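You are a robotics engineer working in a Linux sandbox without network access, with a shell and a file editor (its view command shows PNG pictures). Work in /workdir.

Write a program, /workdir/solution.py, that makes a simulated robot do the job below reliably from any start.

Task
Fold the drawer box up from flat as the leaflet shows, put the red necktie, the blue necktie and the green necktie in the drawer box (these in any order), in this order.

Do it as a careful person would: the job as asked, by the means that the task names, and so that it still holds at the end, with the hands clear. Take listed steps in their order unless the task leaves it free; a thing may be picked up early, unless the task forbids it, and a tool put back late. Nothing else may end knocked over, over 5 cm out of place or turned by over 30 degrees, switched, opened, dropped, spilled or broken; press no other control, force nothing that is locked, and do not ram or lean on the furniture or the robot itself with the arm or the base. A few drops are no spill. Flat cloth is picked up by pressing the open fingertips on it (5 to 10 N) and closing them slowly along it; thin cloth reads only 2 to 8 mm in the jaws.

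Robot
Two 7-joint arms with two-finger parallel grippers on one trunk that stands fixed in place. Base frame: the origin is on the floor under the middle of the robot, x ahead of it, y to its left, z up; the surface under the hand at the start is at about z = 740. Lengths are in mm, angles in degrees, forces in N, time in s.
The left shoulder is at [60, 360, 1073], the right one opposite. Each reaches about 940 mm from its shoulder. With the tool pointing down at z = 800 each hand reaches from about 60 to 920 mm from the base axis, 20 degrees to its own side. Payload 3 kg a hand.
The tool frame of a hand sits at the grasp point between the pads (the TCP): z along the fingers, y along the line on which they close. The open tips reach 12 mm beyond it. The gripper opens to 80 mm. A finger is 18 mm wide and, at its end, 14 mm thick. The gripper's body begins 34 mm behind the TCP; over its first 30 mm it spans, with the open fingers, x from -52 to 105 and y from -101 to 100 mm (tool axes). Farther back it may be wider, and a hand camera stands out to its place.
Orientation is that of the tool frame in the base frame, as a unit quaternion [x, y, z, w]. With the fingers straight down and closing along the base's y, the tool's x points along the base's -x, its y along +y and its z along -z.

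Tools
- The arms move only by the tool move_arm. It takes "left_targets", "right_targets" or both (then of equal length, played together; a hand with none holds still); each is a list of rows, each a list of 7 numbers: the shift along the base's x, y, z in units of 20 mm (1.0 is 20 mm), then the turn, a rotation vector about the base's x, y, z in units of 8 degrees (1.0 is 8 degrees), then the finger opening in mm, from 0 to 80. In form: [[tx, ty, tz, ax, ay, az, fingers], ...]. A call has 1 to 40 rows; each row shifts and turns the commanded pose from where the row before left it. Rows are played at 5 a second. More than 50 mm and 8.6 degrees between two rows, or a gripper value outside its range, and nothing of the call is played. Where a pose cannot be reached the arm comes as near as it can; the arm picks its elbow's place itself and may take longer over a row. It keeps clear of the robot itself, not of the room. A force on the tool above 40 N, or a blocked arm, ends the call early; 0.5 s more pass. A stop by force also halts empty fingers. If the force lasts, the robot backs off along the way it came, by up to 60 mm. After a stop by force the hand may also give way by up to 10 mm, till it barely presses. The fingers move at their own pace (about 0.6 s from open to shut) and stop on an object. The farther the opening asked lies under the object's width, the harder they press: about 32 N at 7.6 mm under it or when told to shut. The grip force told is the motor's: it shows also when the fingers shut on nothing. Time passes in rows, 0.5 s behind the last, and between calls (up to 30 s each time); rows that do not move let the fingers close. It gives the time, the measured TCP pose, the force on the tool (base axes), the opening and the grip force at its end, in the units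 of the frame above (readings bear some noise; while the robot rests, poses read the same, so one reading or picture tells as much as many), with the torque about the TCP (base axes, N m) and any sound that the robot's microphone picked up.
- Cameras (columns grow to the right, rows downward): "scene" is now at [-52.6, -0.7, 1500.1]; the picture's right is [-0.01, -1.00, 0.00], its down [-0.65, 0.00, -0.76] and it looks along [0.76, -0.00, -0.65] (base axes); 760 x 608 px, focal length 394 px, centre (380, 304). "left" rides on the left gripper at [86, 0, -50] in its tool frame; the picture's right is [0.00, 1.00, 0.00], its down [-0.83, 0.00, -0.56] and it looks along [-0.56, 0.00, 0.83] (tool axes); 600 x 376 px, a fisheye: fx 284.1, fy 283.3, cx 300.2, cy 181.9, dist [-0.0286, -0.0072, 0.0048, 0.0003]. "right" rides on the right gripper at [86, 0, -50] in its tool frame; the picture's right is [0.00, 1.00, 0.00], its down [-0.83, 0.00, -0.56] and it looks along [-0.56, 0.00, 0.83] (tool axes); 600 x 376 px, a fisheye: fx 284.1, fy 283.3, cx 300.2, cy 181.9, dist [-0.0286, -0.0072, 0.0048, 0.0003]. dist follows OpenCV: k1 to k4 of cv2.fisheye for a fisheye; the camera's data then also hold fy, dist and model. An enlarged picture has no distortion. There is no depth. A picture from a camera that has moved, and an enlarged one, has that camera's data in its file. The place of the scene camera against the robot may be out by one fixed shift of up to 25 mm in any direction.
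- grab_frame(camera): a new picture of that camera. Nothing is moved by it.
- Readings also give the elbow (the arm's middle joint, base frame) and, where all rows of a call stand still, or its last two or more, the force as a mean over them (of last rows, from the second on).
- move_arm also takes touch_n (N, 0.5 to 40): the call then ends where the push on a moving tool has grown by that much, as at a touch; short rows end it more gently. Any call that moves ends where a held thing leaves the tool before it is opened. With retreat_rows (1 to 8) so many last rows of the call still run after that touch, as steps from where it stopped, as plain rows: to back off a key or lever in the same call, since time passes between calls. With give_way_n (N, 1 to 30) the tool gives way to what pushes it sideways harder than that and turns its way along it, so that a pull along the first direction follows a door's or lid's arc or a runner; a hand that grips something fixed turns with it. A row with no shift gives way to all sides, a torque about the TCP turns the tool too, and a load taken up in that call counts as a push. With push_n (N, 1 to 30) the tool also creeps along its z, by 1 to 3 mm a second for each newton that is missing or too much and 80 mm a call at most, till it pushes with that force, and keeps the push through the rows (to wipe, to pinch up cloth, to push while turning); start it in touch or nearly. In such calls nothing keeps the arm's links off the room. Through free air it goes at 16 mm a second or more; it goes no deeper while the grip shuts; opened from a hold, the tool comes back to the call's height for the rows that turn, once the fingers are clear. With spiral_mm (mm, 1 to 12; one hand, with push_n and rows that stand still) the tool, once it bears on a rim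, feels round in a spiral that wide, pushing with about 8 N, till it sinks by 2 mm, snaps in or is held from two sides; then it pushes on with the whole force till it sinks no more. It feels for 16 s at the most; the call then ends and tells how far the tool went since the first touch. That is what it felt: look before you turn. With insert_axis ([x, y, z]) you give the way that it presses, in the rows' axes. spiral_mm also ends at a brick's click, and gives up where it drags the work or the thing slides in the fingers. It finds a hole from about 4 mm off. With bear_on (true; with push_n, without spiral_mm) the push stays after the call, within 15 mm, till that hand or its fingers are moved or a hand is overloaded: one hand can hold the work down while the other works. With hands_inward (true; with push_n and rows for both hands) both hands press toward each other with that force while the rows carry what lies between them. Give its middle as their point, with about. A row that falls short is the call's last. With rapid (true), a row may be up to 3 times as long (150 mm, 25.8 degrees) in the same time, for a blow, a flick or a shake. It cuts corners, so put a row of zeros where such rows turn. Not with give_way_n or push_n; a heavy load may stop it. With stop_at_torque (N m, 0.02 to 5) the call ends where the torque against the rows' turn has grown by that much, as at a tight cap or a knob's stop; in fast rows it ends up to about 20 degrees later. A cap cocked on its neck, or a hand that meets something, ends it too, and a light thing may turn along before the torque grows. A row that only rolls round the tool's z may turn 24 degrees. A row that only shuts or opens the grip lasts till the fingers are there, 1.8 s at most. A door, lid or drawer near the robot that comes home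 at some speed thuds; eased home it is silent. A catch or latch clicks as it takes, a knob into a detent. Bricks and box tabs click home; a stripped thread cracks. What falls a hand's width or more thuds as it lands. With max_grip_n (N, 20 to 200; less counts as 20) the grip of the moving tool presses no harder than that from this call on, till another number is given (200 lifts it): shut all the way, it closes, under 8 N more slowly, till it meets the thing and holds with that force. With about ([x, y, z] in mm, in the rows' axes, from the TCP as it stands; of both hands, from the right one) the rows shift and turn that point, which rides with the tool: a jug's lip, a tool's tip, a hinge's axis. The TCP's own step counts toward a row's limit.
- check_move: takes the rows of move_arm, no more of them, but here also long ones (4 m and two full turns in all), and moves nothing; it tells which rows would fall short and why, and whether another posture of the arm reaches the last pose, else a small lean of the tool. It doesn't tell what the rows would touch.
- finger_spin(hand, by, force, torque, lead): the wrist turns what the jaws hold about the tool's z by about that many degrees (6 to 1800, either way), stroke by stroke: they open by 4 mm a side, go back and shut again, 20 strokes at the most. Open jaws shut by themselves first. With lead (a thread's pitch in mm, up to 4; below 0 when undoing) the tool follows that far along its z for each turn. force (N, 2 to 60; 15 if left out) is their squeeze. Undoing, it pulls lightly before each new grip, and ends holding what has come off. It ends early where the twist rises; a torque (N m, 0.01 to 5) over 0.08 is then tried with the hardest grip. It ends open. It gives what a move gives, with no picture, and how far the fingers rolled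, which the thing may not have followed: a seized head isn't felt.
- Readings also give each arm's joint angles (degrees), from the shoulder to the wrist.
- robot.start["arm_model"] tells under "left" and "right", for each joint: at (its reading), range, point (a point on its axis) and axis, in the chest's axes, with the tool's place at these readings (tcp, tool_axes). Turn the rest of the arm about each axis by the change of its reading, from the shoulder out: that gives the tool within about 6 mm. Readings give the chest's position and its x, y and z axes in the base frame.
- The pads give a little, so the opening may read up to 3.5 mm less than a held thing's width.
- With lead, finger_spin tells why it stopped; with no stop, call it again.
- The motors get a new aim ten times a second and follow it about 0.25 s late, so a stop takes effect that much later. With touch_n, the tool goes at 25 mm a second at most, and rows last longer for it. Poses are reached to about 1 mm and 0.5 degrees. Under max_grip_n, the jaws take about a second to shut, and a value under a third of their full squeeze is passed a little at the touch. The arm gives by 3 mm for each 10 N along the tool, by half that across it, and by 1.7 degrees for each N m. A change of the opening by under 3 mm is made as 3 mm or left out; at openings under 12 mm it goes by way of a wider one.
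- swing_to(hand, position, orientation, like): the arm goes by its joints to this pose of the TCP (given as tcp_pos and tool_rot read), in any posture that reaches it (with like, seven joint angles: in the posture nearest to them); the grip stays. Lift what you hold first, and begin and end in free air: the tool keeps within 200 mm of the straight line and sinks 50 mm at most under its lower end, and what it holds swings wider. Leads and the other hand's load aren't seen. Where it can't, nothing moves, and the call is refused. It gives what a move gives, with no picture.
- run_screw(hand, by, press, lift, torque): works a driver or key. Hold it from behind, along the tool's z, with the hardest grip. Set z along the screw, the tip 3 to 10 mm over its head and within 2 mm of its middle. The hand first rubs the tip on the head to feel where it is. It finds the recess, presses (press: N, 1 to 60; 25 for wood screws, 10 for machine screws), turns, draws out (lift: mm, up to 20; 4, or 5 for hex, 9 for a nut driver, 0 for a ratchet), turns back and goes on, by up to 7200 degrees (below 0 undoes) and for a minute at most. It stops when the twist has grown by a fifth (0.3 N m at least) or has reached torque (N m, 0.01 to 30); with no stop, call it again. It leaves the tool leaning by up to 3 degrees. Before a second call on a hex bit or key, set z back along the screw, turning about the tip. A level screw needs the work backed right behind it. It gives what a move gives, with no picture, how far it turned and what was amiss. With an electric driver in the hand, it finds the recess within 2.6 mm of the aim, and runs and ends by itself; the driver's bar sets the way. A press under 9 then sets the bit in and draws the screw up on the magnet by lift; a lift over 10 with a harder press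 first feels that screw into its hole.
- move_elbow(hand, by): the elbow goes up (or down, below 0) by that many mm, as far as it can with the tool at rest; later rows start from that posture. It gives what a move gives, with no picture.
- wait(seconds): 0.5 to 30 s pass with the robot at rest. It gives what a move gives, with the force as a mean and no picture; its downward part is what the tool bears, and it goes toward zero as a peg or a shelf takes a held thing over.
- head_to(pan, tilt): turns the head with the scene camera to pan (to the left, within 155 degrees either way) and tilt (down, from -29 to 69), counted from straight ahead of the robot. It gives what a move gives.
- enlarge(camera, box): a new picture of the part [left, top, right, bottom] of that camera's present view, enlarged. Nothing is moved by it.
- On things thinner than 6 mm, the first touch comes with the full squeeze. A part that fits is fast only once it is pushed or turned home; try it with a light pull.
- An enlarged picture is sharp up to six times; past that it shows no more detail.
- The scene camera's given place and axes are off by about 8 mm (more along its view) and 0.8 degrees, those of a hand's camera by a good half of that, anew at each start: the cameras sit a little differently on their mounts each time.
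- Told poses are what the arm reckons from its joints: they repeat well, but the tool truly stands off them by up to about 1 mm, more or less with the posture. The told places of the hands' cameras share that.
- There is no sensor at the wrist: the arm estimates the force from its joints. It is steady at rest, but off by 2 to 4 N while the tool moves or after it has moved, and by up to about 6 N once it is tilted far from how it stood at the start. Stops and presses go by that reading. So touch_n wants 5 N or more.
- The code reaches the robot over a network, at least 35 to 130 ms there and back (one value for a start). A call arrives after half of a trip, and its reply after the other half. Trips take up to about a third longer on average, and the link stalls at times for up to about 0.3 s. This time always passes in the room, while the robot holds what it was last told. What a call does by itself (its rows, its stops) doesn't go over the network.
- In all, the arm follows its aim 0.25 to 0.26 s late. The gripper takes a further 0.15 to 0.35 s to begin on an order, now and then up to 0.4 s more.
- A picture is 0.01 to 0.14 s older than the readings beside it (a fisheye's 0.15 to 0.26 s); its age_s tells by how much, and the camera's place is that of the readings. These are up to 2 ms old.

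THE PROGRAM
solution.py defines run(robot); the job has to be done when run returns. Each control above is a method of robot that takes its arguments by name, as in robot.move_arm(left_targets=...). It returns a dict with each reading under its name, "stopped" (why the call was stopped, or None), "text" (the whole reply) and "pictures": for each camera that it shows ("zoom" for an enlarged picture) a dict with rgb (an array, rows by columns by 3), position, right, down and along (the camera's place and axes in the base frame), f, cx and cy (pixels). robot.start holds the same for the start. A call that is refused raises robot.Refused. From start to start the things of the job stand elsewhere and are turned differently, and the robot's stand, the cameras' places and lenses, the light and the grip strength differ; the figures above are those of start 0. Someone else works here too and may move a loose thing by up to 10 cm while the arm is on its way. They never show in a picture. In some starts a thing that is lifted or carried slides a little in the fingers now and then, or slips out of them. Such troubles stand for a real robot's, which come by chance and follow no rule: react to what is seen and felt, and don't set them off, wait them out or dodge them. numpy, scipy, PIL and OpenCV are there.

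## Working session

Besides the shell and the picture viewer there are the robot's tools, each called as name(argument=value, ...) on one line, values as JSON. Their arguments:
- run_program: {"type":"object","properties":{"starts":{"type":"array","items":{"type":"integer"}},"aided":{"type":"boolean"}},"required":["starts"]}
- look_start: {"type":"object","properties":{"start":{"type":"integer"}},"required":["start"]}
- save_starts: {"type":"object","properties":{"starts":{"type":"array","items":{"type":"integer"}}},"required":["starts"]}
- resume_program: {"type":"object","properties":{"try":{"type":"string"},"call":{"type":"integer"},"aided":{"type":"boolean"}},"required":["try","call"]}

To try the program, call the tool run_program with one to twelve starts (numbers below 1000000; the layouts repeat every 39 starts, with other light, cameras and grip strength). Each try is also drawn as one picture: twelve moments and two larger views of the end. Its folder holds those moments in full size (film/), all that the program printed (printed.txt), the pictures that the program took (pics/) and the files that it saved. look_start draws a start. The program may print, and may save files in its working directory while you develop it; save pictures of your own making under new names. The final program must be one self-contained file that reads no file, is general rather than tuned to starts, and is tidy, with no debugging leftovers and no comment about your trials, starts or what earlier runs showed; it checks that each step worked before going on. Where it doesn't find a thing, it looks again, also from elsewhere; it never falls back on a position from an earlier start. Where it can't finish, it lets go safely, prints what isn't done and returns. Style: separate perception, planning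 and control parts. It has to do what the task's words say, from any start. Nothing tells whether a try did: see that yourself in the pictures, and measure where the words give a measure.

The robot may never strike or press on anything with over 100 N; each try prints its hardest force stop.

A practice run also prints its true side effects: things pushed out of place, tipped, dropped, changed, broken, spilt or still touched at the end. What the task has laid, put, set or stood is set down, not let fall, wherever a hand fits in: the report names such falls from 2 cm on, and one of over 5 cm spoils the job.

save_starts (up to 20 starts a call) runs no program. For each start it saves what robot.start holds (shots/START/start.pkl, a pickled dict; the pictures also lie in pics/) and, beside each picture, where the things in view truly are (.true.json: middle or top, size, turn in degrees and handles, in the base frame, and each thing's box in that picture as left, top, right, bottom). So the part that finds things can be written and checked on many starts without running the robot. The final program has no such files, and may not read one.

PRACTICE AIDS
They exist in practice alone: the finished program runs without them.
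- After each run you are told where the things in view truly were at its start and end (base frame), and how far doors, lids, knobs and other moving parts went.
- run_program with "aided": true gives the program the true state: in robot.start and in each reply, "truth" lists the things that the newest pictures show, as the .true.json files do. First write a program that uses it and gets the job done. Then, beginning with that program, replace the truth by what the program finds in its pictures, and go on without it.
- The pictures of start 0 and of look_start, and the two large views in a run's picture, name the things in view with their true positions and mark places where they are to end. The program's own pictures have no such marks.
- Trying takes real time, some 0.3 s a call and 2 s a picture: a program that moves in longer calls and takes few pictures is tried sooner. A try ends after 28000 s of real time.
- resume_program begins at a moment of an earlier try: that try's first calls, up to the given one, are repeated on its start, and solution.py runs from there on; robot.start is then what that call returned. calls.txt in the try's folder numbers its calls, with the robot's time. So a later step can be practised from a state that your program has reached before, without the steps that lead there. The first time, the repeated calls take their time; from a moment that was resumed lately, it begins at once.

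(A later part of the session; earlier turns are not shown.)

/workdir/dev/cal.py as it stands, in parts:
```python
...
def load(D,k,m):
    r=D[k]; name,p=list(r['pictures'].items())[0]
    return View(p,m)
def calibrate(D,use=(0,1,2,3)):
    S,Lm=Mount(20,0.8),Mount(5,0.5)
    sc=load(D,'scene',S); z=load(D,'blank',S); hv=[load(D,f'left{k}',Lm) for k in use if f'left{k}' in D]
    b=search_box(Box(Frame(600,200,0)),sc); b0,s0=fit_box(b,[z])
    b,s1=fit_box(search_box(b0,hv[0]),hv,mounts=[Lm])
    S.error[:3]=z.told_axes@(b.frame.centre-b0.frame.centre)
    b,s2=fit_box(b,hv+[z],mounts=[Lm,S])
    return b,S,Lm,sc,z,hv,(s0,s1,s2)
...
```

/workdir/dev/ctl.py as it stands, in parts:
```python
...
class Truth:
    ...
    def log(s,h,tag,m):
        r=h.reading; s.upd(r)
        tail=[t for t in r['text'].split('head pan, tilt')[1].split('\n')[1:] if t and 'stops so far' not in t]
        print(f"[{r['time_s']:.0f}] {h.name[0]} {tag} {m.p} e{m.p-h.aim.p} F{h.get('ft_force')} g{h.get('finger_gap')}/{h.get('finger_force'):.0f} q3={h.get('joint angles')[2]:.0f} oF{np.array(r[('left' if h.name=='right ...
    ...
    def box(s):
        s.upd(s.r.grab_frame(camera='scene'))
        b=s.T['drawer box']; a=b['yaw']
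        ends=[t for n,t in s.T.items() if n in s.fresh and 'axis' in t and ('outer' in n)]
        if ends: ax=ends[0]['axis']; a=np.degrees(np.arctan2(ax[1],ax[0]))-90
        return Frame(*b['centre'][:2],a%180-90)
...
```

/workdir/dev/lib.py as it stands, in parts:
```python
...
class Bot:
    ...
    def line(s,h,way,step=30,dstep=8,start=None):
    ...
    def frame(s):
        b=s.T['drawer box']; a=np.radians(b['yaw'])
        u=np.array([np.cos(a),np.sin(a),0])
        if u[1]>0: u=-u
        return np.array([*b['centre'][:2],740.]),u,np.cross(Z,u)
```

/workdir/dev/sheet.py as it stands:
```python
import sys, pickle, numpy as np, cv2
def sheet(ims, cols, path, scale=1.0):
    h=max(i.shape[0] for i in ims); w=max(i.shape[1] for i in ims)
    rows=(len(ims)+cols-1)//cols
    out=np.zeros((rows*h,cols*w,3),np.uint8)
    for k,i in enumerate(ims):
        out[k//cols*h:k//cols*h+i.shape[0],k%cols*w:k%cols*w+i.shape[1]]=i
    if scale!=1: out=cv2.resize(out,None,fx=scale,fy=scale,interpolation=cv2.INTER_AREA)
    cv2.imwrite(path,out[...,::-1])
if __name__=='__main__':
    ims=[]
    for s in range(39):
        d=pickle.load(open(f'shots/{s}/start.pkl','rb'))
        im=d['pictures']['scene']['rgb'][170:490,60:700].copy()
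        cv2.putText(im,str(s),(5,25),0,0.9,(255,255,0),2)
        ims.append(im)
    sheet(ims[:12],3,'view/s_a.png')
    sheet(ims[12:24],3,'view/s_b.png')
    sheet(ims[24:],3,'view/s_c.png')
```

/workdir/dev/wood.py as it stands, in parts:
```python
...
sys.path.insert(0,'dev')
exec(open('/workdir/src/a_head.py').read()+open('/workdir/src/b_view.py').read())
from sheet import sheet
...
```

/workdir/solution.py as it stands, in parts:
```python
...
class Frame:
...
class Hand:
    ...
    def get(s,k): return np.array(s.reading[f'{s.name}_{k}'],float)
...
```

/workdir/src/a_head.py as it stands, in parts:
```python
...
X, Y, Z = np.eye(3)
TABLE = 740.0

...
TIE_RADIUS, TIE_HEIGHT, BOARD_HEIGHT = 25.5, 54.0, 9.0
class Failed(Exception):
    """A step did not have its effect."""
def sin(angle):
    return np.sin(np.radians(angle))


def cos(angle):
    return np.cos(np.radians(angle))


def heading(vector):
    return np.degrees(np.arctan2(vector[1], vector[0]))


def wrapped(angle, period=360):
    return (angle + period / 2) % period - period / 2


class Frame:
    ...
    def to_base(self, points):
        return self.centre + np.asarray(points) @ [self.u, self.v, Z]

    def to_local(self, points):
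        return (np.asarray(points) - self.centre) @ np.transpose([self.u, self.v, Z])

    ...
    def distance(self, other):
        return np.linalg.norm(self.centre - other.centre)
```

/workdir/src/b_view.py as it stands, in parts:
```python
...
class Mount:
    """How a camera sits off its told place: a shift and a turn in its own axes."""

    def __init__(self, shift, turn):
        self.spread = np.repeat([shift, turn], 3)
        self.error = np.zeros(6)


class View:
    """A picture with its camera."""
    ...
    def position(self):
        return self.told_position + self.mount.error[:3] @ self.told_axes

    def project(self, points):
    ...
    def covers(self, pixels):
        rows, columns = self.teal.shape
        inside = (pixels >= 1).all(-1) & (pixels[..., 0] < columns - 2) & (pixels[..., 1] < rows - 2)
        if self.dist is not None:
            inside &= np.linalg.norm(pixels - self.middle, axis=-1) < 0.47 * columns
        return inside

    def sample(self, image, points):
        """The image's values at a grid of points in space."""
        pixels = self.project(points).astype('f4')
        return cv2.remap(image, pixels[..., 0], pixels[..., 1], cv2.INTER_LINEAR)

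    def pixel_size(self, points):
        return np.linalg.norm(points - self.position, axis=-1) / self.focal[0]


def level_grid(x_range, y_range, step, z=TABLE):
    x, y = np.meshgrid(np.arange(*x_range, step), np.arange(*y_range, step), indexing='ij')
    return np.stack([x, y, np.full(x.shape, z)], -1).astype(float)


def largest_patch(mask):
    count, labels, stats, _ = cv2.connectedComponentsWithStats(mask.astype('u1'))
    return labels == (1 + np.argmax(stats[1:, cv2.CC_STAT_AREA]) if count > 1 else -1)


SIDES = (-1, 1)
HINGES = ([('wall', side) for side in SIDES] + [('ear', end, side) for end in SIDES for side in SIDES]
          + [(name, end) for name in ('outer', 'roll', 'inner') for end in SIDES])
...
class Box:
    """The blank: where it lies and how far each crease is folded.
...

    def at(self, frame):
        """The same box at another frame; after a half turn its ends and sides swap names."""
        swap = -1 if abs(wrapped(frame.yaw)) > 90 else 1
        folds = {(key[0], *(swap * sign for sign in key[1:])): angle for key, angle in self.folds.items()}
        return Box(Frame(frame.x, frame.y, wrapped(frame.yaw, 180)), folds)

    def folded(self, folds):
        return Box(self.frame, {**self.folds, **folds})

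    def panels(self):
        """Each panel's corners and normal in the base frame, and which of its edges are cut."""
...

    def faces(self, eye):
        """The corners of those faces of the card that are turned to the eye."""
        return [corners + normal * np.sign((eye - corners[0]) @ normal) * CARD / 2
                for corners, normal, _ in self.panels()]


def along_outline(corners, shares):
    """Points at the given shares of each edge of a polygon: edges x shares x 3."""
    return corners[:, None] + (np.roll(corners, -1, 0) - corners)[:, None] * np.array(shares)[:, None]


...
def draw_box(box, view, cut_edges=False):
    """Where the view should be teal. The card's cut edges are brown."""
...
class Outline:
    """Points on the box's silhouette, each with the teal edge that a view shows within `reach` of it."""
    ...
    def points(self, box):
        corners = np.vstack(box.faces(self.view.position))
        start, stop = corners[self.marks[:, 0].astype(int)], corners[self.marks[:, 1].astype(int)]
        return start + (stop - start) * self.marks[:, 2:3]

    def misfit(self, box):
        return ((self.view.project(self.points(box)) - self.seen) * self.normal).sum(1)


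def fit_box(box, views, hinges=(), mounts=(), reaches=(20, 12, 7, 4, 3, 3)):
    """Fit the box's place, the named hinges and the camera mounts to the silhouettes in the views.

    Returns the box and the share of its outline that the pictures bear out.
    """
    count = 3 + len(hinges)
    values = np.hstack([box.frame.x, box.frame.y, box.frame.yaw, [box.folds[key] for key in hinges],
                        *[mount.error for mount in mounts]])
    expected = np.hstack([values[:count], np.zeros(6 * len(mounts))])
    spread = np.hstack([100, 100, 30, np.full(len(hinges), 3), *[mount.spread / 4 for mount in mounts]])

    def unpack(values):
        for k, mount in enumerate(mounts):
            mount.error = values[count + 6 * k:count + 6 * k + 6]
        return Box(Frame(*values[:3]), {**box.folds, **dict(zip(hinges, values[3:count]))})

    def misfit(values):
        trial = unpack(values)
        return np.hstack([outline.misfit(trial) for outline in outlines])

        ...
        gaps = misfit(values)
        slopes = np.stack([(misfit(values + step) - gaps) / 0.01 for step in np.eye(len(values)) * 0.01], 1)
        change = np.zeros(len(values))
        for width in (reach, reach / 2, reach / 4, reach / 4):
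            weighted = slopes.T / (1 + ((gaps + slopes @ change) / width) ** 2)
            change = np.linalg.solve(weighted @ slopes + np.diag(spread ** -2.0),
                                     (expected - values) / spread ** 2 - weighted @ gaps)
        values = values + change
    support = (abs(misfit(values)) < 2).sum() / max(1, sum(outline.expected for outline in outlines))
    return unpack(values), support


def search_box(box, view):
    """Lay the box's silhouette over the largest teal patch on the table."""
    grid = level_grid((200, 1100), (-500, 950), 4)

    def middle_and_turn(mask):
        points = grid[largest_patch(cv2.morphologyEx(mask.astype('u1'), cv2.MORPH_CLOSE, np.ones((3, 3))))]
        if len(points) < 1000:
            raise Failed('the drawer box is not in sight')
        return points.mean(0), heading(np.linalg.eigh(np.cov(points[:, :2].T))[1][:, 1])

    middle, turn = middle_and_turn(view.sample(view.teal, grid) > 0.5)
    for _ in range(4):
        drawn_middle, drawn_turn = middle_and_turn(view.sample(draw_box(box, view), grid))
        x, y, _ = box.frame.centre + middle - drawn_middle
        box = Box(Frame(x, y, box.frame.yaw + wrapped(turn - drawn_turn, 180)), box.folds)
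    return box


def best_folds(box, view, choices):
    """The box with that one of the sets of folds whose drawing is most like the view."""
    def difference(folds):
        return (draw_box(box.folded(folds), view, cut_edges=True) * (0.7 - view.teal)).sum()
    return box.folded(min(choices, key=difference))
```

View /workdir/view/a.png

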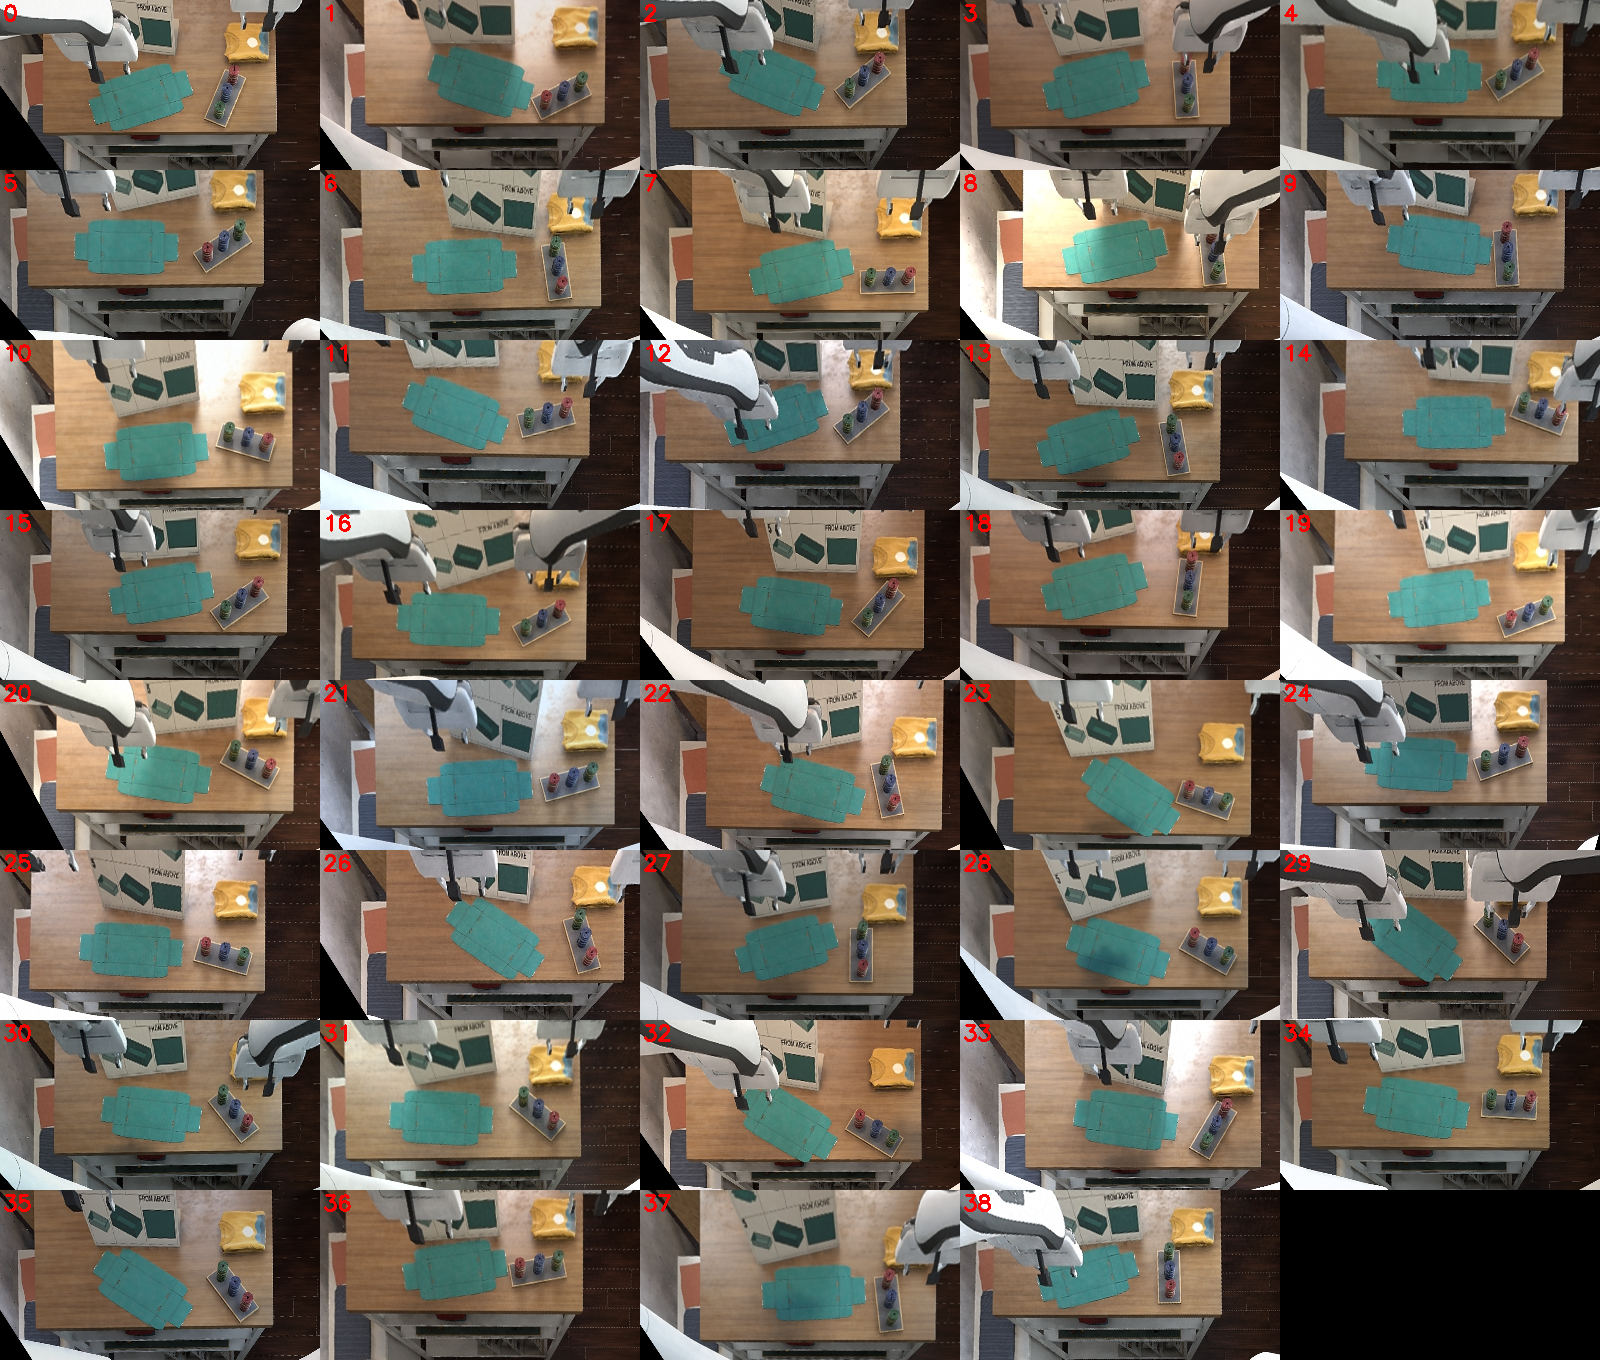

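```bash
cd /workdir && cat > dev/col.py <<'EOF'
import pickle,sys,glob,json
sys.path.insert(0,'dev')
exec(open('/workdir/src/a_head.py').read()+open('/workdir/src/b_view.py').read())
from sheet import sheet
np.set_printoptions(precision=2,suppress=True,linewidth=200)
ims=[]
t=json.load(open('shots/3/pics/000_right.true.json'))['things']; print([x for x in t if 'necktie' in x['name']][:1])
for s in range(39):
    d=pickle.load(open(f'shots/{s}/start.pkl','rb'))
    for cam in ('scene','right'):
        T=json.load(open(f'shots/{s}/pics/000_{cam}.true.json'))['things']
        c=[x['centre'] for x in T if x['name']=='necktie']
        if len(c)<3: continue
        v=View(d['pictures'][cam],Mount(1,1)); c=np.mean(c,0)
        g=level_grid((c[0]-160,c[0]+160),(c[1]-160,c[1]+160),2,776)
        im=v.sample(v.rgb,g)[::-1,::-1].copy(); cv2.putText(im,f'{s}{cam[0]}',(3,15),0,.5,(255,0,0),1); ims.append(im)
print(len(ims)); sheet(ims,11,'view/a.png')
EOF
python dev/col.py
```

```text
[{'name': 'necktie', 'centre': [718.0, -140.0, 776.0], 'size': [51.0, 51.0, 54.0], 'yaw': -177.0, 'tilt': 0, 'foot_top_z': [749.0, 803.0], 'box': [287, 224, 323, 274]}]
78
```

View /workdir/view/a.png

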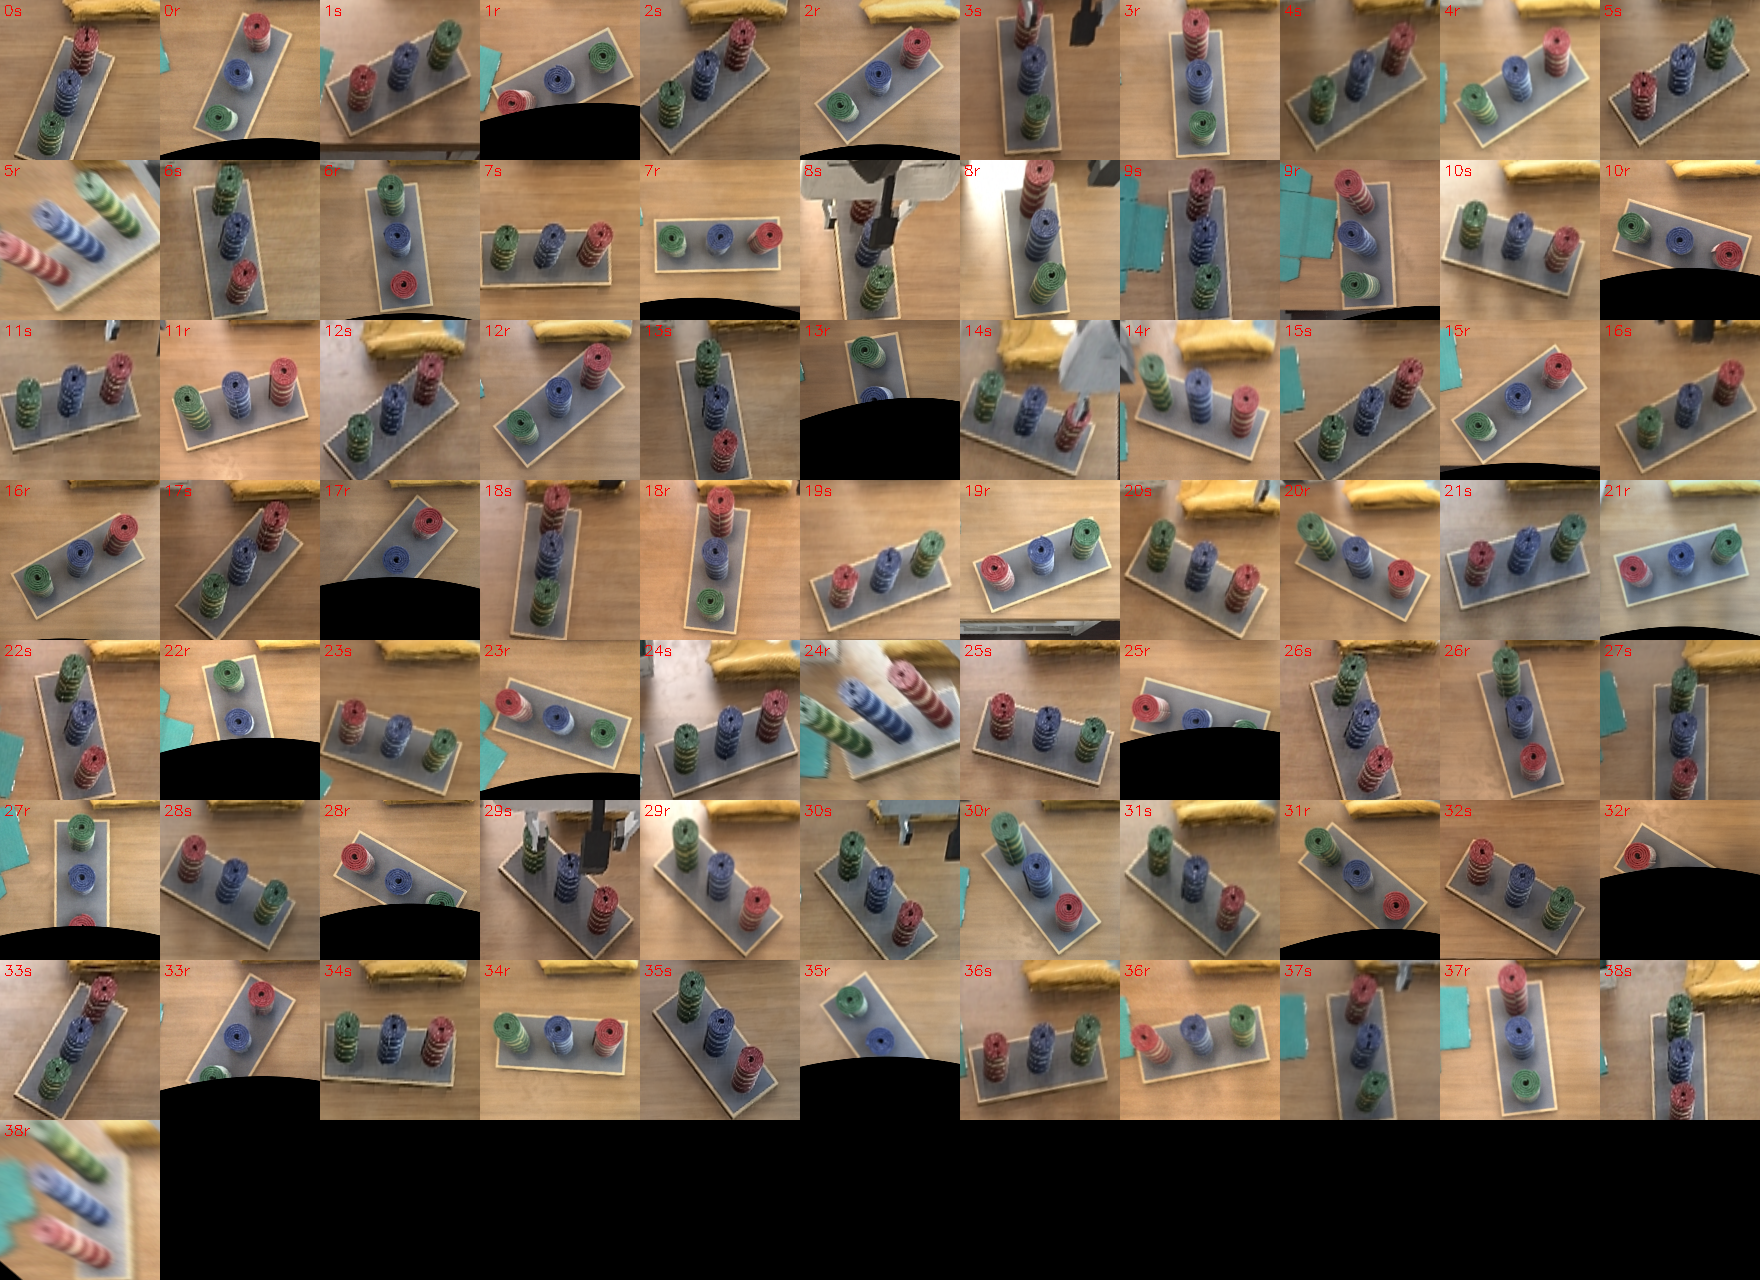

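```bash
cd /workdir && cat > dev/col.py <<'EOF'
import pickle,sys,glob,json
exec(open('/workdir/src/a_head.py').read()+open('/workdir/src/b_view.py').read())
np.set_printoptions(precision=2,suppress=True,linewidth=200)
im=np.full((700,1400,3),255,'u1'); W=[]
def chroma(rgb):
    l=np.log(cv2.GaussianBlur(rgb.astype('f4'),(0,0),1)+12); return l[...,[0,2]]-l[...,1:2]
for s in range(39):
    d=pickle.load(open(f'shots/{s}/start.pkl','rb'))
    for cam in ('scene','right'):
        T=json.load(open(f'shots/{s}/pics/000_{cam}.true.json'))['things']
        ties=[x for x in T if x['name']=='necktie']
        if len(ties)<3: continue
        v=View(d['pictures'][cam],Mount(1,1)); C=chroma(v.rgb); c=np.mean([t['centre'] for t in ties],0)
        g=level_grid((c[0]-150,c[0]+150),(c[1]-150,c[1]+250),4); ok=v.covers(v.project(g))&(v.sample(v.teal,g)<.5)
        wood=np.median(v.sample(C,g)[ok],0); W.append(wood)
        def dot(q,col):
            for k,o in enumerate((0,wood-[.28,-.28])):
                p=q-o; cv2.circle(im,(int(350+700*k+p[0]*280),int(350-p[1]*280)),3 if cam=='scene' else 2,col,-1)
        dot(wood,(0,128,255))
        for t in ties:
            if 'box' not in t: continue
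            p=v.project(np.array(t['centre'])+[0,0,20]); 
            if not v.covers(p): continue
            r=int(14/v.pixel_size(np.array(t['centre'])))+1
            x,y=p.astype(int); P=C[max(0,y-2*r):y+2*r,max(0,x-2*r):x+2*r].reshape(-1,2)
            dd=np.linalg.norm(P-wood,axis=1)+np.linalg.norm(P,axis=1); dot(np.median(P[dd>np.percentile(dd,50)],0),(0,0,0))
        ax=np.array(ties[0]['centre'])-ties[1]['centre']; ax=ax/np.linalg.norm(ax); n=np.array([-ax[1],ax[0],0])
        if cam=='right':
            F=np.array([c+ax*k+n*j-[0,0,27] for k in (-46,46) for j in (-35,35)])
            if v.covers(v.project(F)).all(): dot(np.median(v.sample(C,F[None])[0],0),(160,160,160))
        if (v.teal>.9).sum()>2000 and cam=='scene': dot(np.median(C[largest_patch(v.teal>.9)],0),(200,200,0))
for k in (0,700):
    cv2.line(im,(350+k,0),(350+k,700),(0,0,0)); 
    for r in (.25,.5,1): cv2.circle(im,(350+k,350),int(280*r),(200,200,200))
cv2.line(im,(0,350),(1400,350),(0,0,0)); cv2.imwrite('view/a.png',im); print(np.median(W,0))
EOF
python dev/col.py
```

```text
[ 0.2  -0.24]
```

View /workdir/view/a.png

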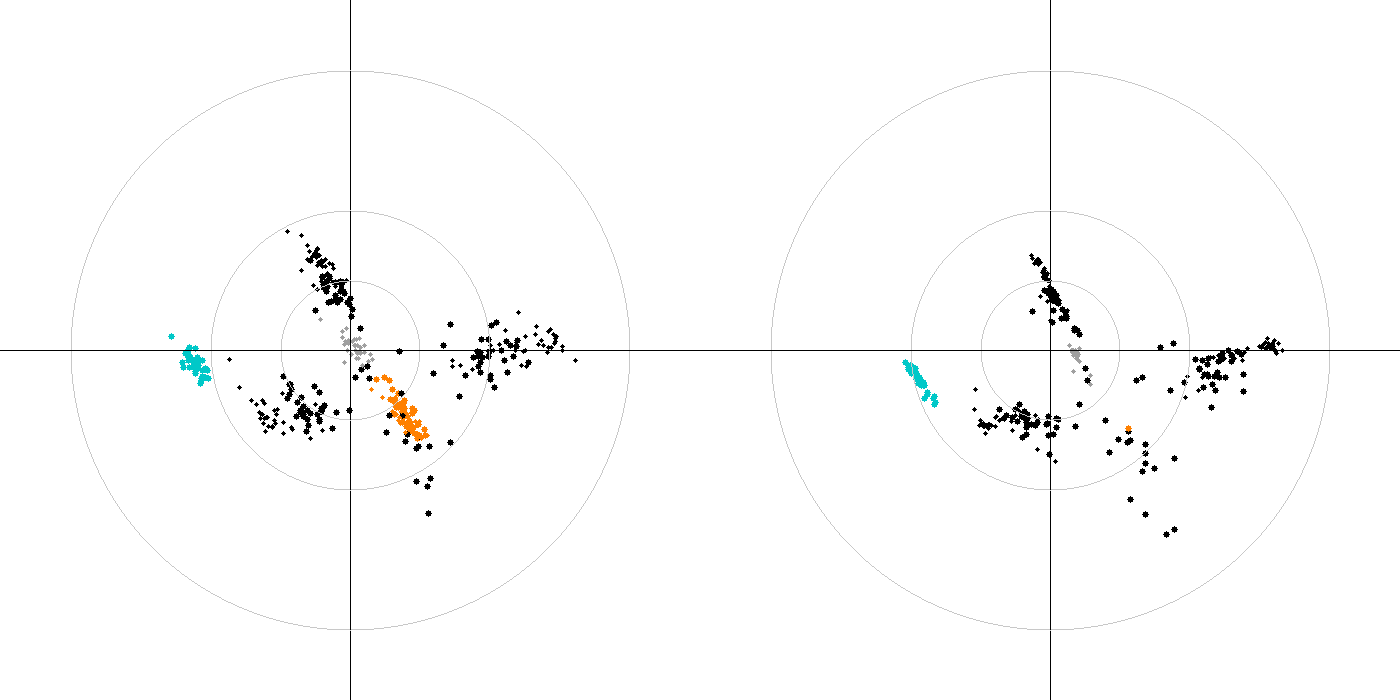

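```bash
cd /workdir && cat > src/c_table.py <<'EOF'

def find_table_edge(box, views):
    """The x of the table's near edge: the step from dark floor to bright top, seen from above."""
    grid = level_grid((200, box.frame.x + 60), (box.frame.y - 250, box.frame.y + 250), 2)
    steps = np.zeros(len(grid))
    for view in views:
        if view.position[0] > box.frame.x - 100:
            level = cv2.GaussianBlur(np.log(view.sample(view.rgb, grid)[..., 0].astype('f4') + 20), (0, 0), 1.5)
            card = cv2.dilate(view.sample(draw_box(box, view), grid), np.ones((11, 11)))
            clear = cv2.erode((view.covers(view.project(grid)) & (card == 0)).astype('u1'), np.ones((7, 7)))
            steps += (np.clip(np.gradient(level, axis=0), -0.1, 0.1) * clear).sum(1)
    return grid[np.argmax(steps), 0, 0]


class TableMap:
    """How far each place is from anything but bare table and the box."""

    STEP = 4

    def __init__(self, view, box, edge):
        self.edge = edge
        self.grid = level_grid((100, 1300), (-700, 1200), self.STEP)
        level = cv2.GaussianBlur(np.log(view.sample(view.rgb, self.grid).astype('f4') + 20), (0, 0), 1)
        contrast = np.hypot(*np.gradient(level, axis=(0, 1))).max(-1)
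        card = cv2.dilate(view.sample(draw_box(box, view), self.grid), np.ones((7, 7)))
        marks = (contrast > 0.05) & (card == 0) & (self.grid[..., 0] > edge + 16)
        _, labels, stats, _ = cv2.connectedComponentsWithStats(marks.astype('u1'))
        taken = marks & (stats[labels, cv2.CC_STAT_AREA] > 40) | (self.grid[..., 0] < STAND_FRONT)
        self.room = cv2.distanceTransform((~taken).astype('u1'), cv2.DIST_L2, 5) * self.STEP

    def clearance(self, points):
        cells = (np.reshape(points, (-1, 3)) - self.grid[0, 0])[:, :2] / self.STEP
        return map_coordinates(self.room, cells.T, order=1).min()


# log(red / green) and log(blue / green) of what lies on the table.
CHROMA = {'red': (0.6, 0.02), 'blue': (-0.1, 0.3), 'green': (-0.24, -0.22),
          'wood': (0.2, -0.24), 'grey': (0.01, 0.02), 'card': (-0.56, -0.05), 'yellow': (0.25, -0.7)}


def colour_score(view, colour):
    """How far each pixel is more like this colour than like any other, with the light's cast taken out."""
    level = np.log(cv2.GaussianBlur(view.rgb.astype('f4'), (0, 0), 1) + 12)
    chroma = level[..., [0, 2]] - level[..., 1:2]
    cast = chroma - CHROMA['wood']
    wood = (np.linalg.norm(cast, axis=-1) < 0.2) & (level[..., 0] > np.log(90))
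    if wood.mean() > 0.05:
        chroma = chroma - np.median(cast[wood], axis=0)
    distances = {name: np.linalg.norm(chroma - value, axis=-1) for name, value in CHROMA.items()}
    own = distances.pop(colour)
    return np.clip((np.min(list(distances.values()), axis=0) - own) / 0.12 + 0.5, 0, 1).astype('f4')


def find_tie(view, colour, x_range, y_range):
    """The middle of the rolled tie of this colour within the ranges, or None."""
    step, half, height = 2, 45, TABLE + BOARD_HEIGHT / 2 + TIE_HEIGHT / 2
    grid = level_grid(x_range, y_range, step, height)
    score = view.sample(colour_score(view, colour), grid) * view.covers(view.project(grid))
    score = cv2.morphologyEx(score.astype('f4'), cv2.MORPH_CLOSE, np.ones((3, 3)))
    response = cv2.GaussianBlur(score, (0, 0), TIE_RADIUS / 2 / step)
    turns = np.arange(0, 360, 15)
    rims = np.vstack([np.c_[TIE_RADIUS * cos(turns), TIE_RADIUS * sin(turns), np.full(len(turns), z)]
                      for z in (-TIE_HEIGHT / 2, TIE_HEIGHT / 2)])
    for _ in range(3):
        middle = grid[np.unravel_index(response.argmax(), response.shape)]
        rays = middle + rims - view.position
        shadow = view.position + rays * (height - view.position[2]) / rays[:, 2:] - middle
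        inside = np.zeros((2 * half + 1, 2 * half + 1), 'f4')
        cv2.fillConvexPoly(inside, cv2.convexHull(np.round((shadow[:, 1::-1] / step + half) * 16).astype('i4')),
                           1, shift=4)
        around = cv2.dilate(inside, np.ones((11, 11))) - inside
        response = cv2.filter2D(score, -1, inside / inside.sum() - around / around.sum(),
                                borderType=cv2.BORDER_CONSTANT)
    return grid[np.unravel_index(response.argmax(), response.shape)] if response.max() > 0.35 else None

EOF
sed -i 's/^TABLE = 740.0/TABLE = 740.0\nSTAND_FRONT = 160.0     # the robot'"'"'s own stand reaches this far at table height/' src/a_head.py
python - <<'EOF'
s=open('/workdir/src/b_view.py').read()
s=s.replace("""    def __init__(self, shift, turn):
        self.spread = np.repeat([shift, turn], 3)""","""    def __init__(self, across, along, turn):
        self.spread = np.array([across, across, along, turn, turn, turn])""")
open('/workdir/src/b_view.py','w').write(s)
s=open('/workdir/dev/cal.py').read().replace("Mount(20,0.8),Mount(5,0.5)","Mount(18,25,0.8),Mount(5,15,0.5)").replace("+open('/workdir/src/b_view.py').read())","+open('/workdir/src/b_view.py').read()+open('/workdir/src/c_table.py').read())")
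open('/workdir/dev/cal.py','w').write(s)
EOF
cat > dev/t2.py <<'EOF'
import sys,json; sys.path.insert(0,'dev')
from cal import *
from sheet import sheet
ims=[]
for f in sorted(glob.glob('runs/046*/data.pkl')):
    D=pickle.load(open(f,'rb')); b,S,Lm,sc,z,hv,s=calibrate(D)
    E=find_table_edge(b,hv); m=TableMap(sc,b,E); print(f,E,s)
    im=sc.sample(sc.rgb,m.grid).copy(); im[m.room==0]=(255,0,0); im[int((E-100)/4)]=(255,255,0); ims.append(im[::-1,::-1].copy())
    tr=[t['centre'] for t in D['scene']['truth'] if t['name']=='necktie']
    for k,mm in (('scene',S),('ties',S),('right0',Mount(1,1,1)),('right1',Mount(1,1,1))):
        v=load(D,k,mm); out=[]
        for c in ('red','blue','green'):
            p=find_tie(v,c,(E-20,E+500),(-500,700))
            out.append(None if p is None else min((p-np.array(t) for t in tr),key=np.linalg.norm)[:2])
        print('  ',k,out)
sheet(ims,3,'view/a.png')
bad=0
for s in range(39):
    d=pickle.load(open(f'shots/{s}/start.pkl','rb'))
    for cam in ('scene','right'):
        tr=[x['centre'] for x in json.load(open(f'shots/{s}/pics/000_{cam}.true.json'))['things'] if x['name']=='necktie']
        v=View(d['pictures'][cam],Mount(1,1,1)); c=np.mean(tr,0); out=[]
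        for col in ('red','blue','green'):
            p=find_tie(v,col,(c[0]-170,c[0]+300),(-450,600)); out.append(None if p is None else min((p-np.array(t) for t in tr),key=np.linalg.norm)[:2])
        ok=[o for o in out if o is not None]
        if len(ok)<3 or np.ptp(ok,axis=0).max()>10: print(s,cam,out)
EOF
python dev/t2.py
```

```text
runs/046_start12/data.pkl 510.0 (np.float64(0.4625), np.float64(0.9739819004524887), np.float64(0.9795373665480427))
   scene [array([12., -2.]), array([ 3., -2.]), array([ 5., -1.])]
   ties [array([8., 0.]), array([5., 0.]), array([ 5., -1.])]
   right0 [array([2., 2.]), array([-1.,  6.]), array([-3.,  5.])]
   right1 [array([2., 2.]), array([-3.,  6.]), array([-5.,  7.])]
runs/046_start23/data.pkl 356.0 (np.float64(0.46502057613168724), np.float64(0.8928164196123147), np.float64(0.9131602506714414))
   scene [array([11., -2.]), array([ 1., -3.]), array([ 6., -6.])]
   ties [array([ 5., -2.]), array([ 3., -5.]), array([ 6., -6.])]
   right0 [array([1., 0.]), array([-1., -3.]), array([ 0., -4.])]
   right1 [array([1., 0.]), array([-1., -3.]), array([ 0., -2.])]
runs/046_start29/data.pkl 458.0 (np.float64(0.975), np.float64(0.9193548387096774), np.float64(0.9377256317689531))
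   scene [array([13., -3.]), array([7., 0.]), array([8., 0.])]
   ties [array([11., -3.]), array([ 9., -2.]), array([10.,  0.])]
   right0 [array([-3.,  1.]), array([-1.,  4.]), array([0., 2.])]
   right1 [array([-3.,  1.]), array([1., 4.]), array([2., 6.])]
0 scene [array([-24.67,  24.  ]), array([-27.67,  22.  ]), array([163.33, 350.  ])]
1 scene [array([27., -6.]), None, array([27., -8.])]
3 scene [None, None, array([10., -2.])]
4 scene [array([16., -3.]), None, array([250., 124.])]
7 scene [array([-7.33, 19.  ]), None, array([259.67, 275.  ])]
8 scene [None, None, array([158.33, 181.  ])]
8 right [array([14.33, -5.  ]), array([ 8.33, -3.  ]), array([142.33, 177.  ])]
10 scene [array([9., 3.]), array([2., 5.]), array([223., 275.])]
13 right [None, array([6.33, 3.  ]), array([1.33, 7.  ])]
14 scene [None, array([-23.67,  18.  ]), array([-21.67,  15.  ])]
16 scene [array([ -8.33, -18.  ]), None, None]
17 right [array([0.67, 6.  ]), array([-2.33,  8.  ]), array([335.67, 478.  ])]
18 scene [array([10.33, 20.  ]), None, array([ 9.33, 19.  ])]
18 right [array([4.33, 8.  ]), array([0.33, 7.  ]), None]
20 scene [array([-10.33,  -5.  ]), None, array([196.67,  99.  ])]
22 right [None, array([-6.,  0.]), array([132., 528.])]
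24 scene [array([-19.67, -20.  ]), None, array([223.33, 175.  ])]
24 right [array([12.33,  0.  ]), array([12.33,  2.  ]), array([17.33, 15.  ])]
25 scene [array([-16.33, -15.  ]), array([-20.33, -14.  ]), array([213.67, 131.  ])]
25 right [array([-2.33,  9.  ]), array([-2.33,  4.  ]), array([255.67, 373.  ])]
27 right [None, array([ 0., -4.]), array([ 0., -4.])]
28 right [array([-5.,  2.]), array([-6.,  0.]), None]
29 scene [array([  5.67, -21.  ]), array([ -0.33, -18.  ]), array([182.67, 132.  ])]
31 scene [array([3.67, 8.  ]), array([-2.33, 10.  ]), array([196.67, 272.  ])]
32 scene [array([-10.,   0.]), None, array([208., 240.])]
32 right [array([-2., -2.]), None, None]
35 right [None, array([-4., -4.]), array([0., 1.])]
37 right [array([11.,  1.]), array([ 2., -2.]), array([-3., -4.])]
38 scene [array([-36.,  -3.]), array([-38.,  -3.]), array([44., -1.])]
```

View /workdir/view/a.png

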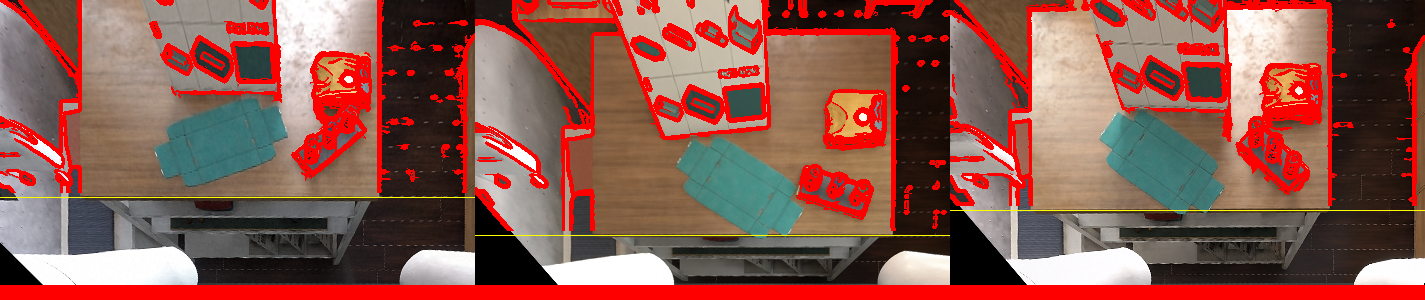

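```bash
cd /workdir && python - <<'EOF'
s=open('src/c_table.py').read()
s=s.replace("""'card': (-0.56, -0.05), 'yellow': (0.25, -0.7)}""","""'card': (-0.56, -0.05), 'print': (-0.28, -0.03),
          'yellow': (0.25, -0.7)}""").replace("'blue': (-0.1, 0.3)","'blue': (-0.08, 0.26)").replace("response.max() > 0.35","response.max() > 0.3")
s+='''
class Eyes:
    """Takes the pictures. The head stays as it was when its camera was calibrated."""

    def __init__(self, robot):
        self.robot = robot
        self.mounts = {'scene': Mount(18, 25, 0.8), 'left': Mount(5, 15, 0.5), 'right': Mount(5, 15, 0.5)}
        self.overview = None

    def grab(self, camera):
        view = View(self.robot.grab_frame(camera=camera)['pictures'][camera], self.mounts[camera])
        if camera == 'scene':
            self.overview = view
        return view

    def zoom(self, points, margin=40):
        pixels = self.overview.project(points)
        margin /= self.overview.pixel_size(np.mean(points, axis=0))
        size = self.overview.teal.shape[::-1]
        corners = np.clip([pixels.min(0) - margin, pixels.max(0) + margin], 0, size)
        reply = self.robot.enlarge(camera='scene', box=[int(value) for value in corners.flat])
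        return View(reply['pictures']['zoom'], self.mounts['scene'])

    def calibrate(self, box, scene, hand_views):
        """Fit both cameras' mounts and the flat blank at once; views from all round cancel the hand's error."""
        head, hand = self.mounts['scene'], self.mounts['left']
        found, _ = fit_box(search_box(box, hand_views[1]), hand_views, mounts=[hand])
        head.error = head.error + np.r_[scene.told_axes @ (found.frame.centre - box.frame.centre), 0, 0, 0]
        found, _ = fit_box(found, hand_views + [scene], mounts=[hand, head])
        if min(Outline(found, view, 4).support(found) for view in hand_views + [scene]) < 0.55:
            raise Failed('the views of the blank do not agree')
        return found

    def measure(self, box, view, unsure):
        walls = [('wall', side) for side in SIDES if box.folds['wall', side] > 30]
        loose = [key for key in HINGES if key[0] == 'outer' and 15 < box.folds[key] < 80]
        box, support = fit_box(box, [view], walls + loose)
        for key in [*unsure, *walls]:
            angles = np.arange(0, 135, 2.0) if key in unsure else box.folds[key] + np.arange(-8, 9)
            box = best_folds(box, view, [{key: angle} for angle in angles])
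        loose = [key for key in HINGES if key[0] == 'outer' and 15 < box.folds[key] < 80]
        return fit_box(box, [view], walls + loose, reaches=(7, 4, 3))

    def locate(self, box, unsure=()):
        """The box as it lies now, with the `unsure` hinges read from the picture."""
        found, support = self.measure(box, self.zoom(box.corners()), unsure)
        if support < 0.6:
            guess = search_box(box, self.grab('scene'))
            found, support = max((found, support), self.measure(guess, self.zoom(guess.corners()), unsure),
                                 key=lambda result: result[1])
        if support < 0.4:
            raise Failed('the drawer box does not look as it should')
        return found

'''
s=s.replace("        box, support = fit_box(box, [view], walls + loose)\n","        box, _ = fit_box(box, [view], walls + loose)\n")
open('src/c_table.py','w').write(s)
s=open('src/b_view.py').read()
s=s.replace("""        return ((self.view.project(self.points(box)) - self.seen) * self.normal).sum(1)
""","""        return ((self.view.project(self.points(box)) - self.seen) * self.normal).sum(1)

    def support(self, box):
        \"\"\"The share of the silhouette that the picture bears out.\"\"\"
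        return (abs(self.misfit(box)) < 2).sum() / max(self.expected, 1)
""")
s=s.replace("""    support = (abs(misfit(values)) < 2).sum() / max(1, sum(outline.expected for outline in outlines))
    return unpack(values), support
""","""    box = unpack(values)
    return box, np.mean([outline.support(box) for outline in outlines])
""")
s=s.replace('''    def at(self, frame):
        """The same box at another frame; after a half turn its ends and sides swap names."""
        swap = -1 if abs(wrapped(frame.yaw)) > 90 else 1
        folds = {(key[0], *(swap * sign for sign in key[1:])): angle for key, angle in self.folds.items()}
        return Box(Frame(frame.x, frame.y, wrapped(frame.yaw, 180)), folds)
''','''    def at(self, frame):
        return Box(frame, self.folds)

    def renamed(self):
        """The same box after a half turn, its ends and sides named as they now lie."""
        folds = {(key[0], *(-sign for sign in key[1:])): angle for key, angle in self.folds.items()}
        return Box(Frame(self.frame.x, self.frame.y, self.frame.yaw - 180), folds)
''')
s=s.replace("""        box = Box(Frame(x, y, box.frame.yaw + wrapped(turn - drawn_turn, 180)), box.folds)""","""        box = box.at(Frame(x, y, box.frame.yaw + wrapped(turn - drawn_turn, 180)))""")
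s=s.replace("""    def faces(self, eye):""","""    def rim(self):
        return np.vstack([along_outline(corners, np.arange(6) / 6).reshape(-1, 3) for corners, _, _ in self.panels()])

    def faces(self, eye):""")
open('src/b_view.py','w').write(s)
EOF
cat > src/d_plan.py <<'EOF'

# ---------------------------------------------------------------- planning

SHOULDER = {'left': np.array([60.0, 360.0, 1073.0]), 'right': np.array([60.0, -360.0, 1073.0])}
WRIST = 207.0                       # from the TCP back to the wrist
NEAREST, FARTHEST = 305.0, 772.0    # the wrist's range from its shoulder, seen from above
TIP, FINGER_HALF, FINGER_THICK = 12.0, 9.0, 14.0
TRAVEL = TABLE + 135                # the hands pass over the box and the ties at this height


class Pose:
    """A TCP place, a yaw (not wrapped), a lean (a level vector, the way the wrist leans) and an opening.

    At yaw 0 the fingers close along y and the hand's camera is on the robot's side.
    """

    def __init__(self, place, yaw, lean=(0, 0, 0), gap=80):
        self.place, self.yaw = np.array(place, float), float(yaw)
        self.lean, self.gap = np.array(lean, float), float(gap)

    @property
    def rotation(self):
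        return (Rotation.from_rotvec(np.cross(Z, self.lean), degrees=True)
                * Rotation.from_euler('z', self.yaw, degrees=True) * Rotation.from_quat([0, 1, 0, 0]))

    def but(self, **changes):
        return Pose(**{**vars(self), **changes})

    def moved(self, shift):
        return self.but(place=self.place + shift)

    def at_height(self, z):
        return self.but(place=[*self.place[:2], z])

    def with_point(self, tool_point):
        """The pose that has this point of the tool where this one has its TCP."""
        return self.moved(-self.rotation.apply(tool_point))

    def toward(self, other, share):
        return Pose(self.place + (other.place - self.place) * share, self.yaw + (other.yaw - self.yaw) * share,
                    self.lean + (other.lean - self.lean) * share, other.gap)

    def turn_to(self, other):
        return np.hypot(other.yaw - self.yaw, np.linalg.norm(other.lean - self.lean))

    def wrist_range(self, hand):
        return np.linalg.norm((self.place - self.rotation.apply(Z) * WRIST - SHOULDER[hand])[:2])


REST = {'left': Pose([343, 643, 1000], 0), 'right': Pose([400, -450, 1000], 90)}


def level(yaw):
    return np.array([cos(yaw), sin(yaw), 0])


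def least_lean(hand, pose, direction, most=14):
    """The least lean along the direction that brings the pose within reach."""
    return next((lean for lean in range(most)
                 if pose.but(lean=pose.lean + direction * lean).wrist_range(hand) <= FARTHEST), most)


def survey_poses(frame):
    return [Pose(frame.at(0, 0, 305) - level(yaw) * offset, yaw)
            for yaw, offset in ((70, 130), (0, 110), (-90, 170), (-170, 50))]


def lack(value, wanted):
    return max(0.0, wanted - value)


def edge_spot(table, box, dragged):
    """Where the near long wall hangs over the table's edge, with a free way there if the blank is dragged."""
    def cost(spot):
        shares = (0.3, 0.5, 0.75, 1) if dragged else (1,)
        crowding = sum(lack(table.clearance(box.at(box.frame.toward(spot, share)).rim()), 12 + 12 * share)
                       for share in shares)
        return 6 * crowding + abs(spot.y - (box.frame.y if dragged else 150))
    return min((Frame(table.edge + WALL_V + 12, y, 0) for y in np.arange(100, 520, 8)), key=cost)


def overhangs(table, frame):
    return abs(frame.yaw) < 7 and -4 < frame.at(85, -WALL_V)[0] - table.edge < 26


def spots(table, inset):
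    return [Frame(x, y, 0) for x in np.arange(table.edge + inset, table.edge + 220, 10)
            for y in np.arange(-100, 600, 10)]


def work_spot(table, box):
    """Where both hands can work on the left end of the box."""
    outline = box.frame.to_local(box.rim())

    def cost(spot):
        reach = (lack(ear_pose(spot, -1, 78, 90).wrist_range('left'), NEAREST)
                 + lack(FARTHEST, Pose(spot.at(EAR_U, 0), 0).wrist_range('right')) / 4)
        crowding = (lack(table.clearance(spot.to_base(outline)), 22)
                    + lack(table.clearance([spot.at(u, 175) for u in (-175, -125, -75)]), 20))
        return 8 * (reach + crowding) + spot.distance(Frame(480, 200, 0))
    return min(spots(table, WALL_V + 18), key=cost)


def turning_spot(table, near):
    """Where the box can swing round with its flaps out."""
    def cost(spot):
        crowding = lack(table.clearance(spot.centre), np.hypot(FLAP_END, WALL_V) + 15)
        reach = lack(Pose(spot.at(0, -95), 0).wrist_range('left'), NEAREST)
        return 8 * (crowding + reach) + lack(spot.x - table.edge, 80) * 2 + spot.distance(near)
    return min(spots(table, 45), key=cost)


def loading_spot(table, box):
    """Where the right hand reaches into all of the folded box."""
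    outline = box.frame.to_local(box.rim())

    def cost(spot):
        reach = lack(FARTHEST - 10, Pose(spot.at(*SLOTS[0]), 0).wrist_range('right'))
        return 12 * lack(table.clearance(spot.to_base(outline)), 25) + 4 * reach + spot.distance(box.frame)
    return min([box.frame, *spots(table, WALL_V + 14)], key=cost)


def rear_push_pose(frame, back):
    """The open fingertips on the table, so far behind the flat blank's far edge."""
    return Pose(frame.at(0, WALL_V + WALL_H + back, -0.3), frame.yaw, -frame.v * 6).with_point([FINGER_HALF, 0, TIP])


def wall_sweep(frame):
    """The right hand's pose for each angle of the near wall; it comes in aslant where the left arm's foot is near."""
    def pose(angle, swivel):
        gap = 0 if swivel else 40
        radial, normal = -frame.v * cos(angle) + Z * sin(angle), frame.v * sin(angle) + Z * cos(angle)
        contact = frame.at(85, -WALL_V, CARD / 2) + radial * 52 - normal * CARD / 2
        corner = [FINGER_HALF, FINGER_THICK if swivel else 0, TIP]
        return Pose(contact, frame.yaw + 180 + swivel, -level(frame.yaw + swivel) * 45, gap).with_point(corner)
    swivel = next((s for s in (0, 20, 30) if pose(0, s).moved(-frame.v * 22).wrist_range('left') > 215), 40)
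    return lambda angle: pose(angle, swivel)


def wall_grip(frame, u, angle, height=55):
    """Jaws across the near wall, which stands at this angle; the hand's camera is to the right."""
    rise = -frame.v * cos(angle) + Z * sin(angle)
    return Pose(frame.at(u, -WALL_V, CARD / 2) + rise * height, frame.yaw + 90, -frame.v * (90 - angle), 0)


def carrying_way(box, stops):
    """The left hand's poses that slide the box by its near wall through the stops."""
    frames = [box.frame]
    for stop in stops:
        start = frames[-1]
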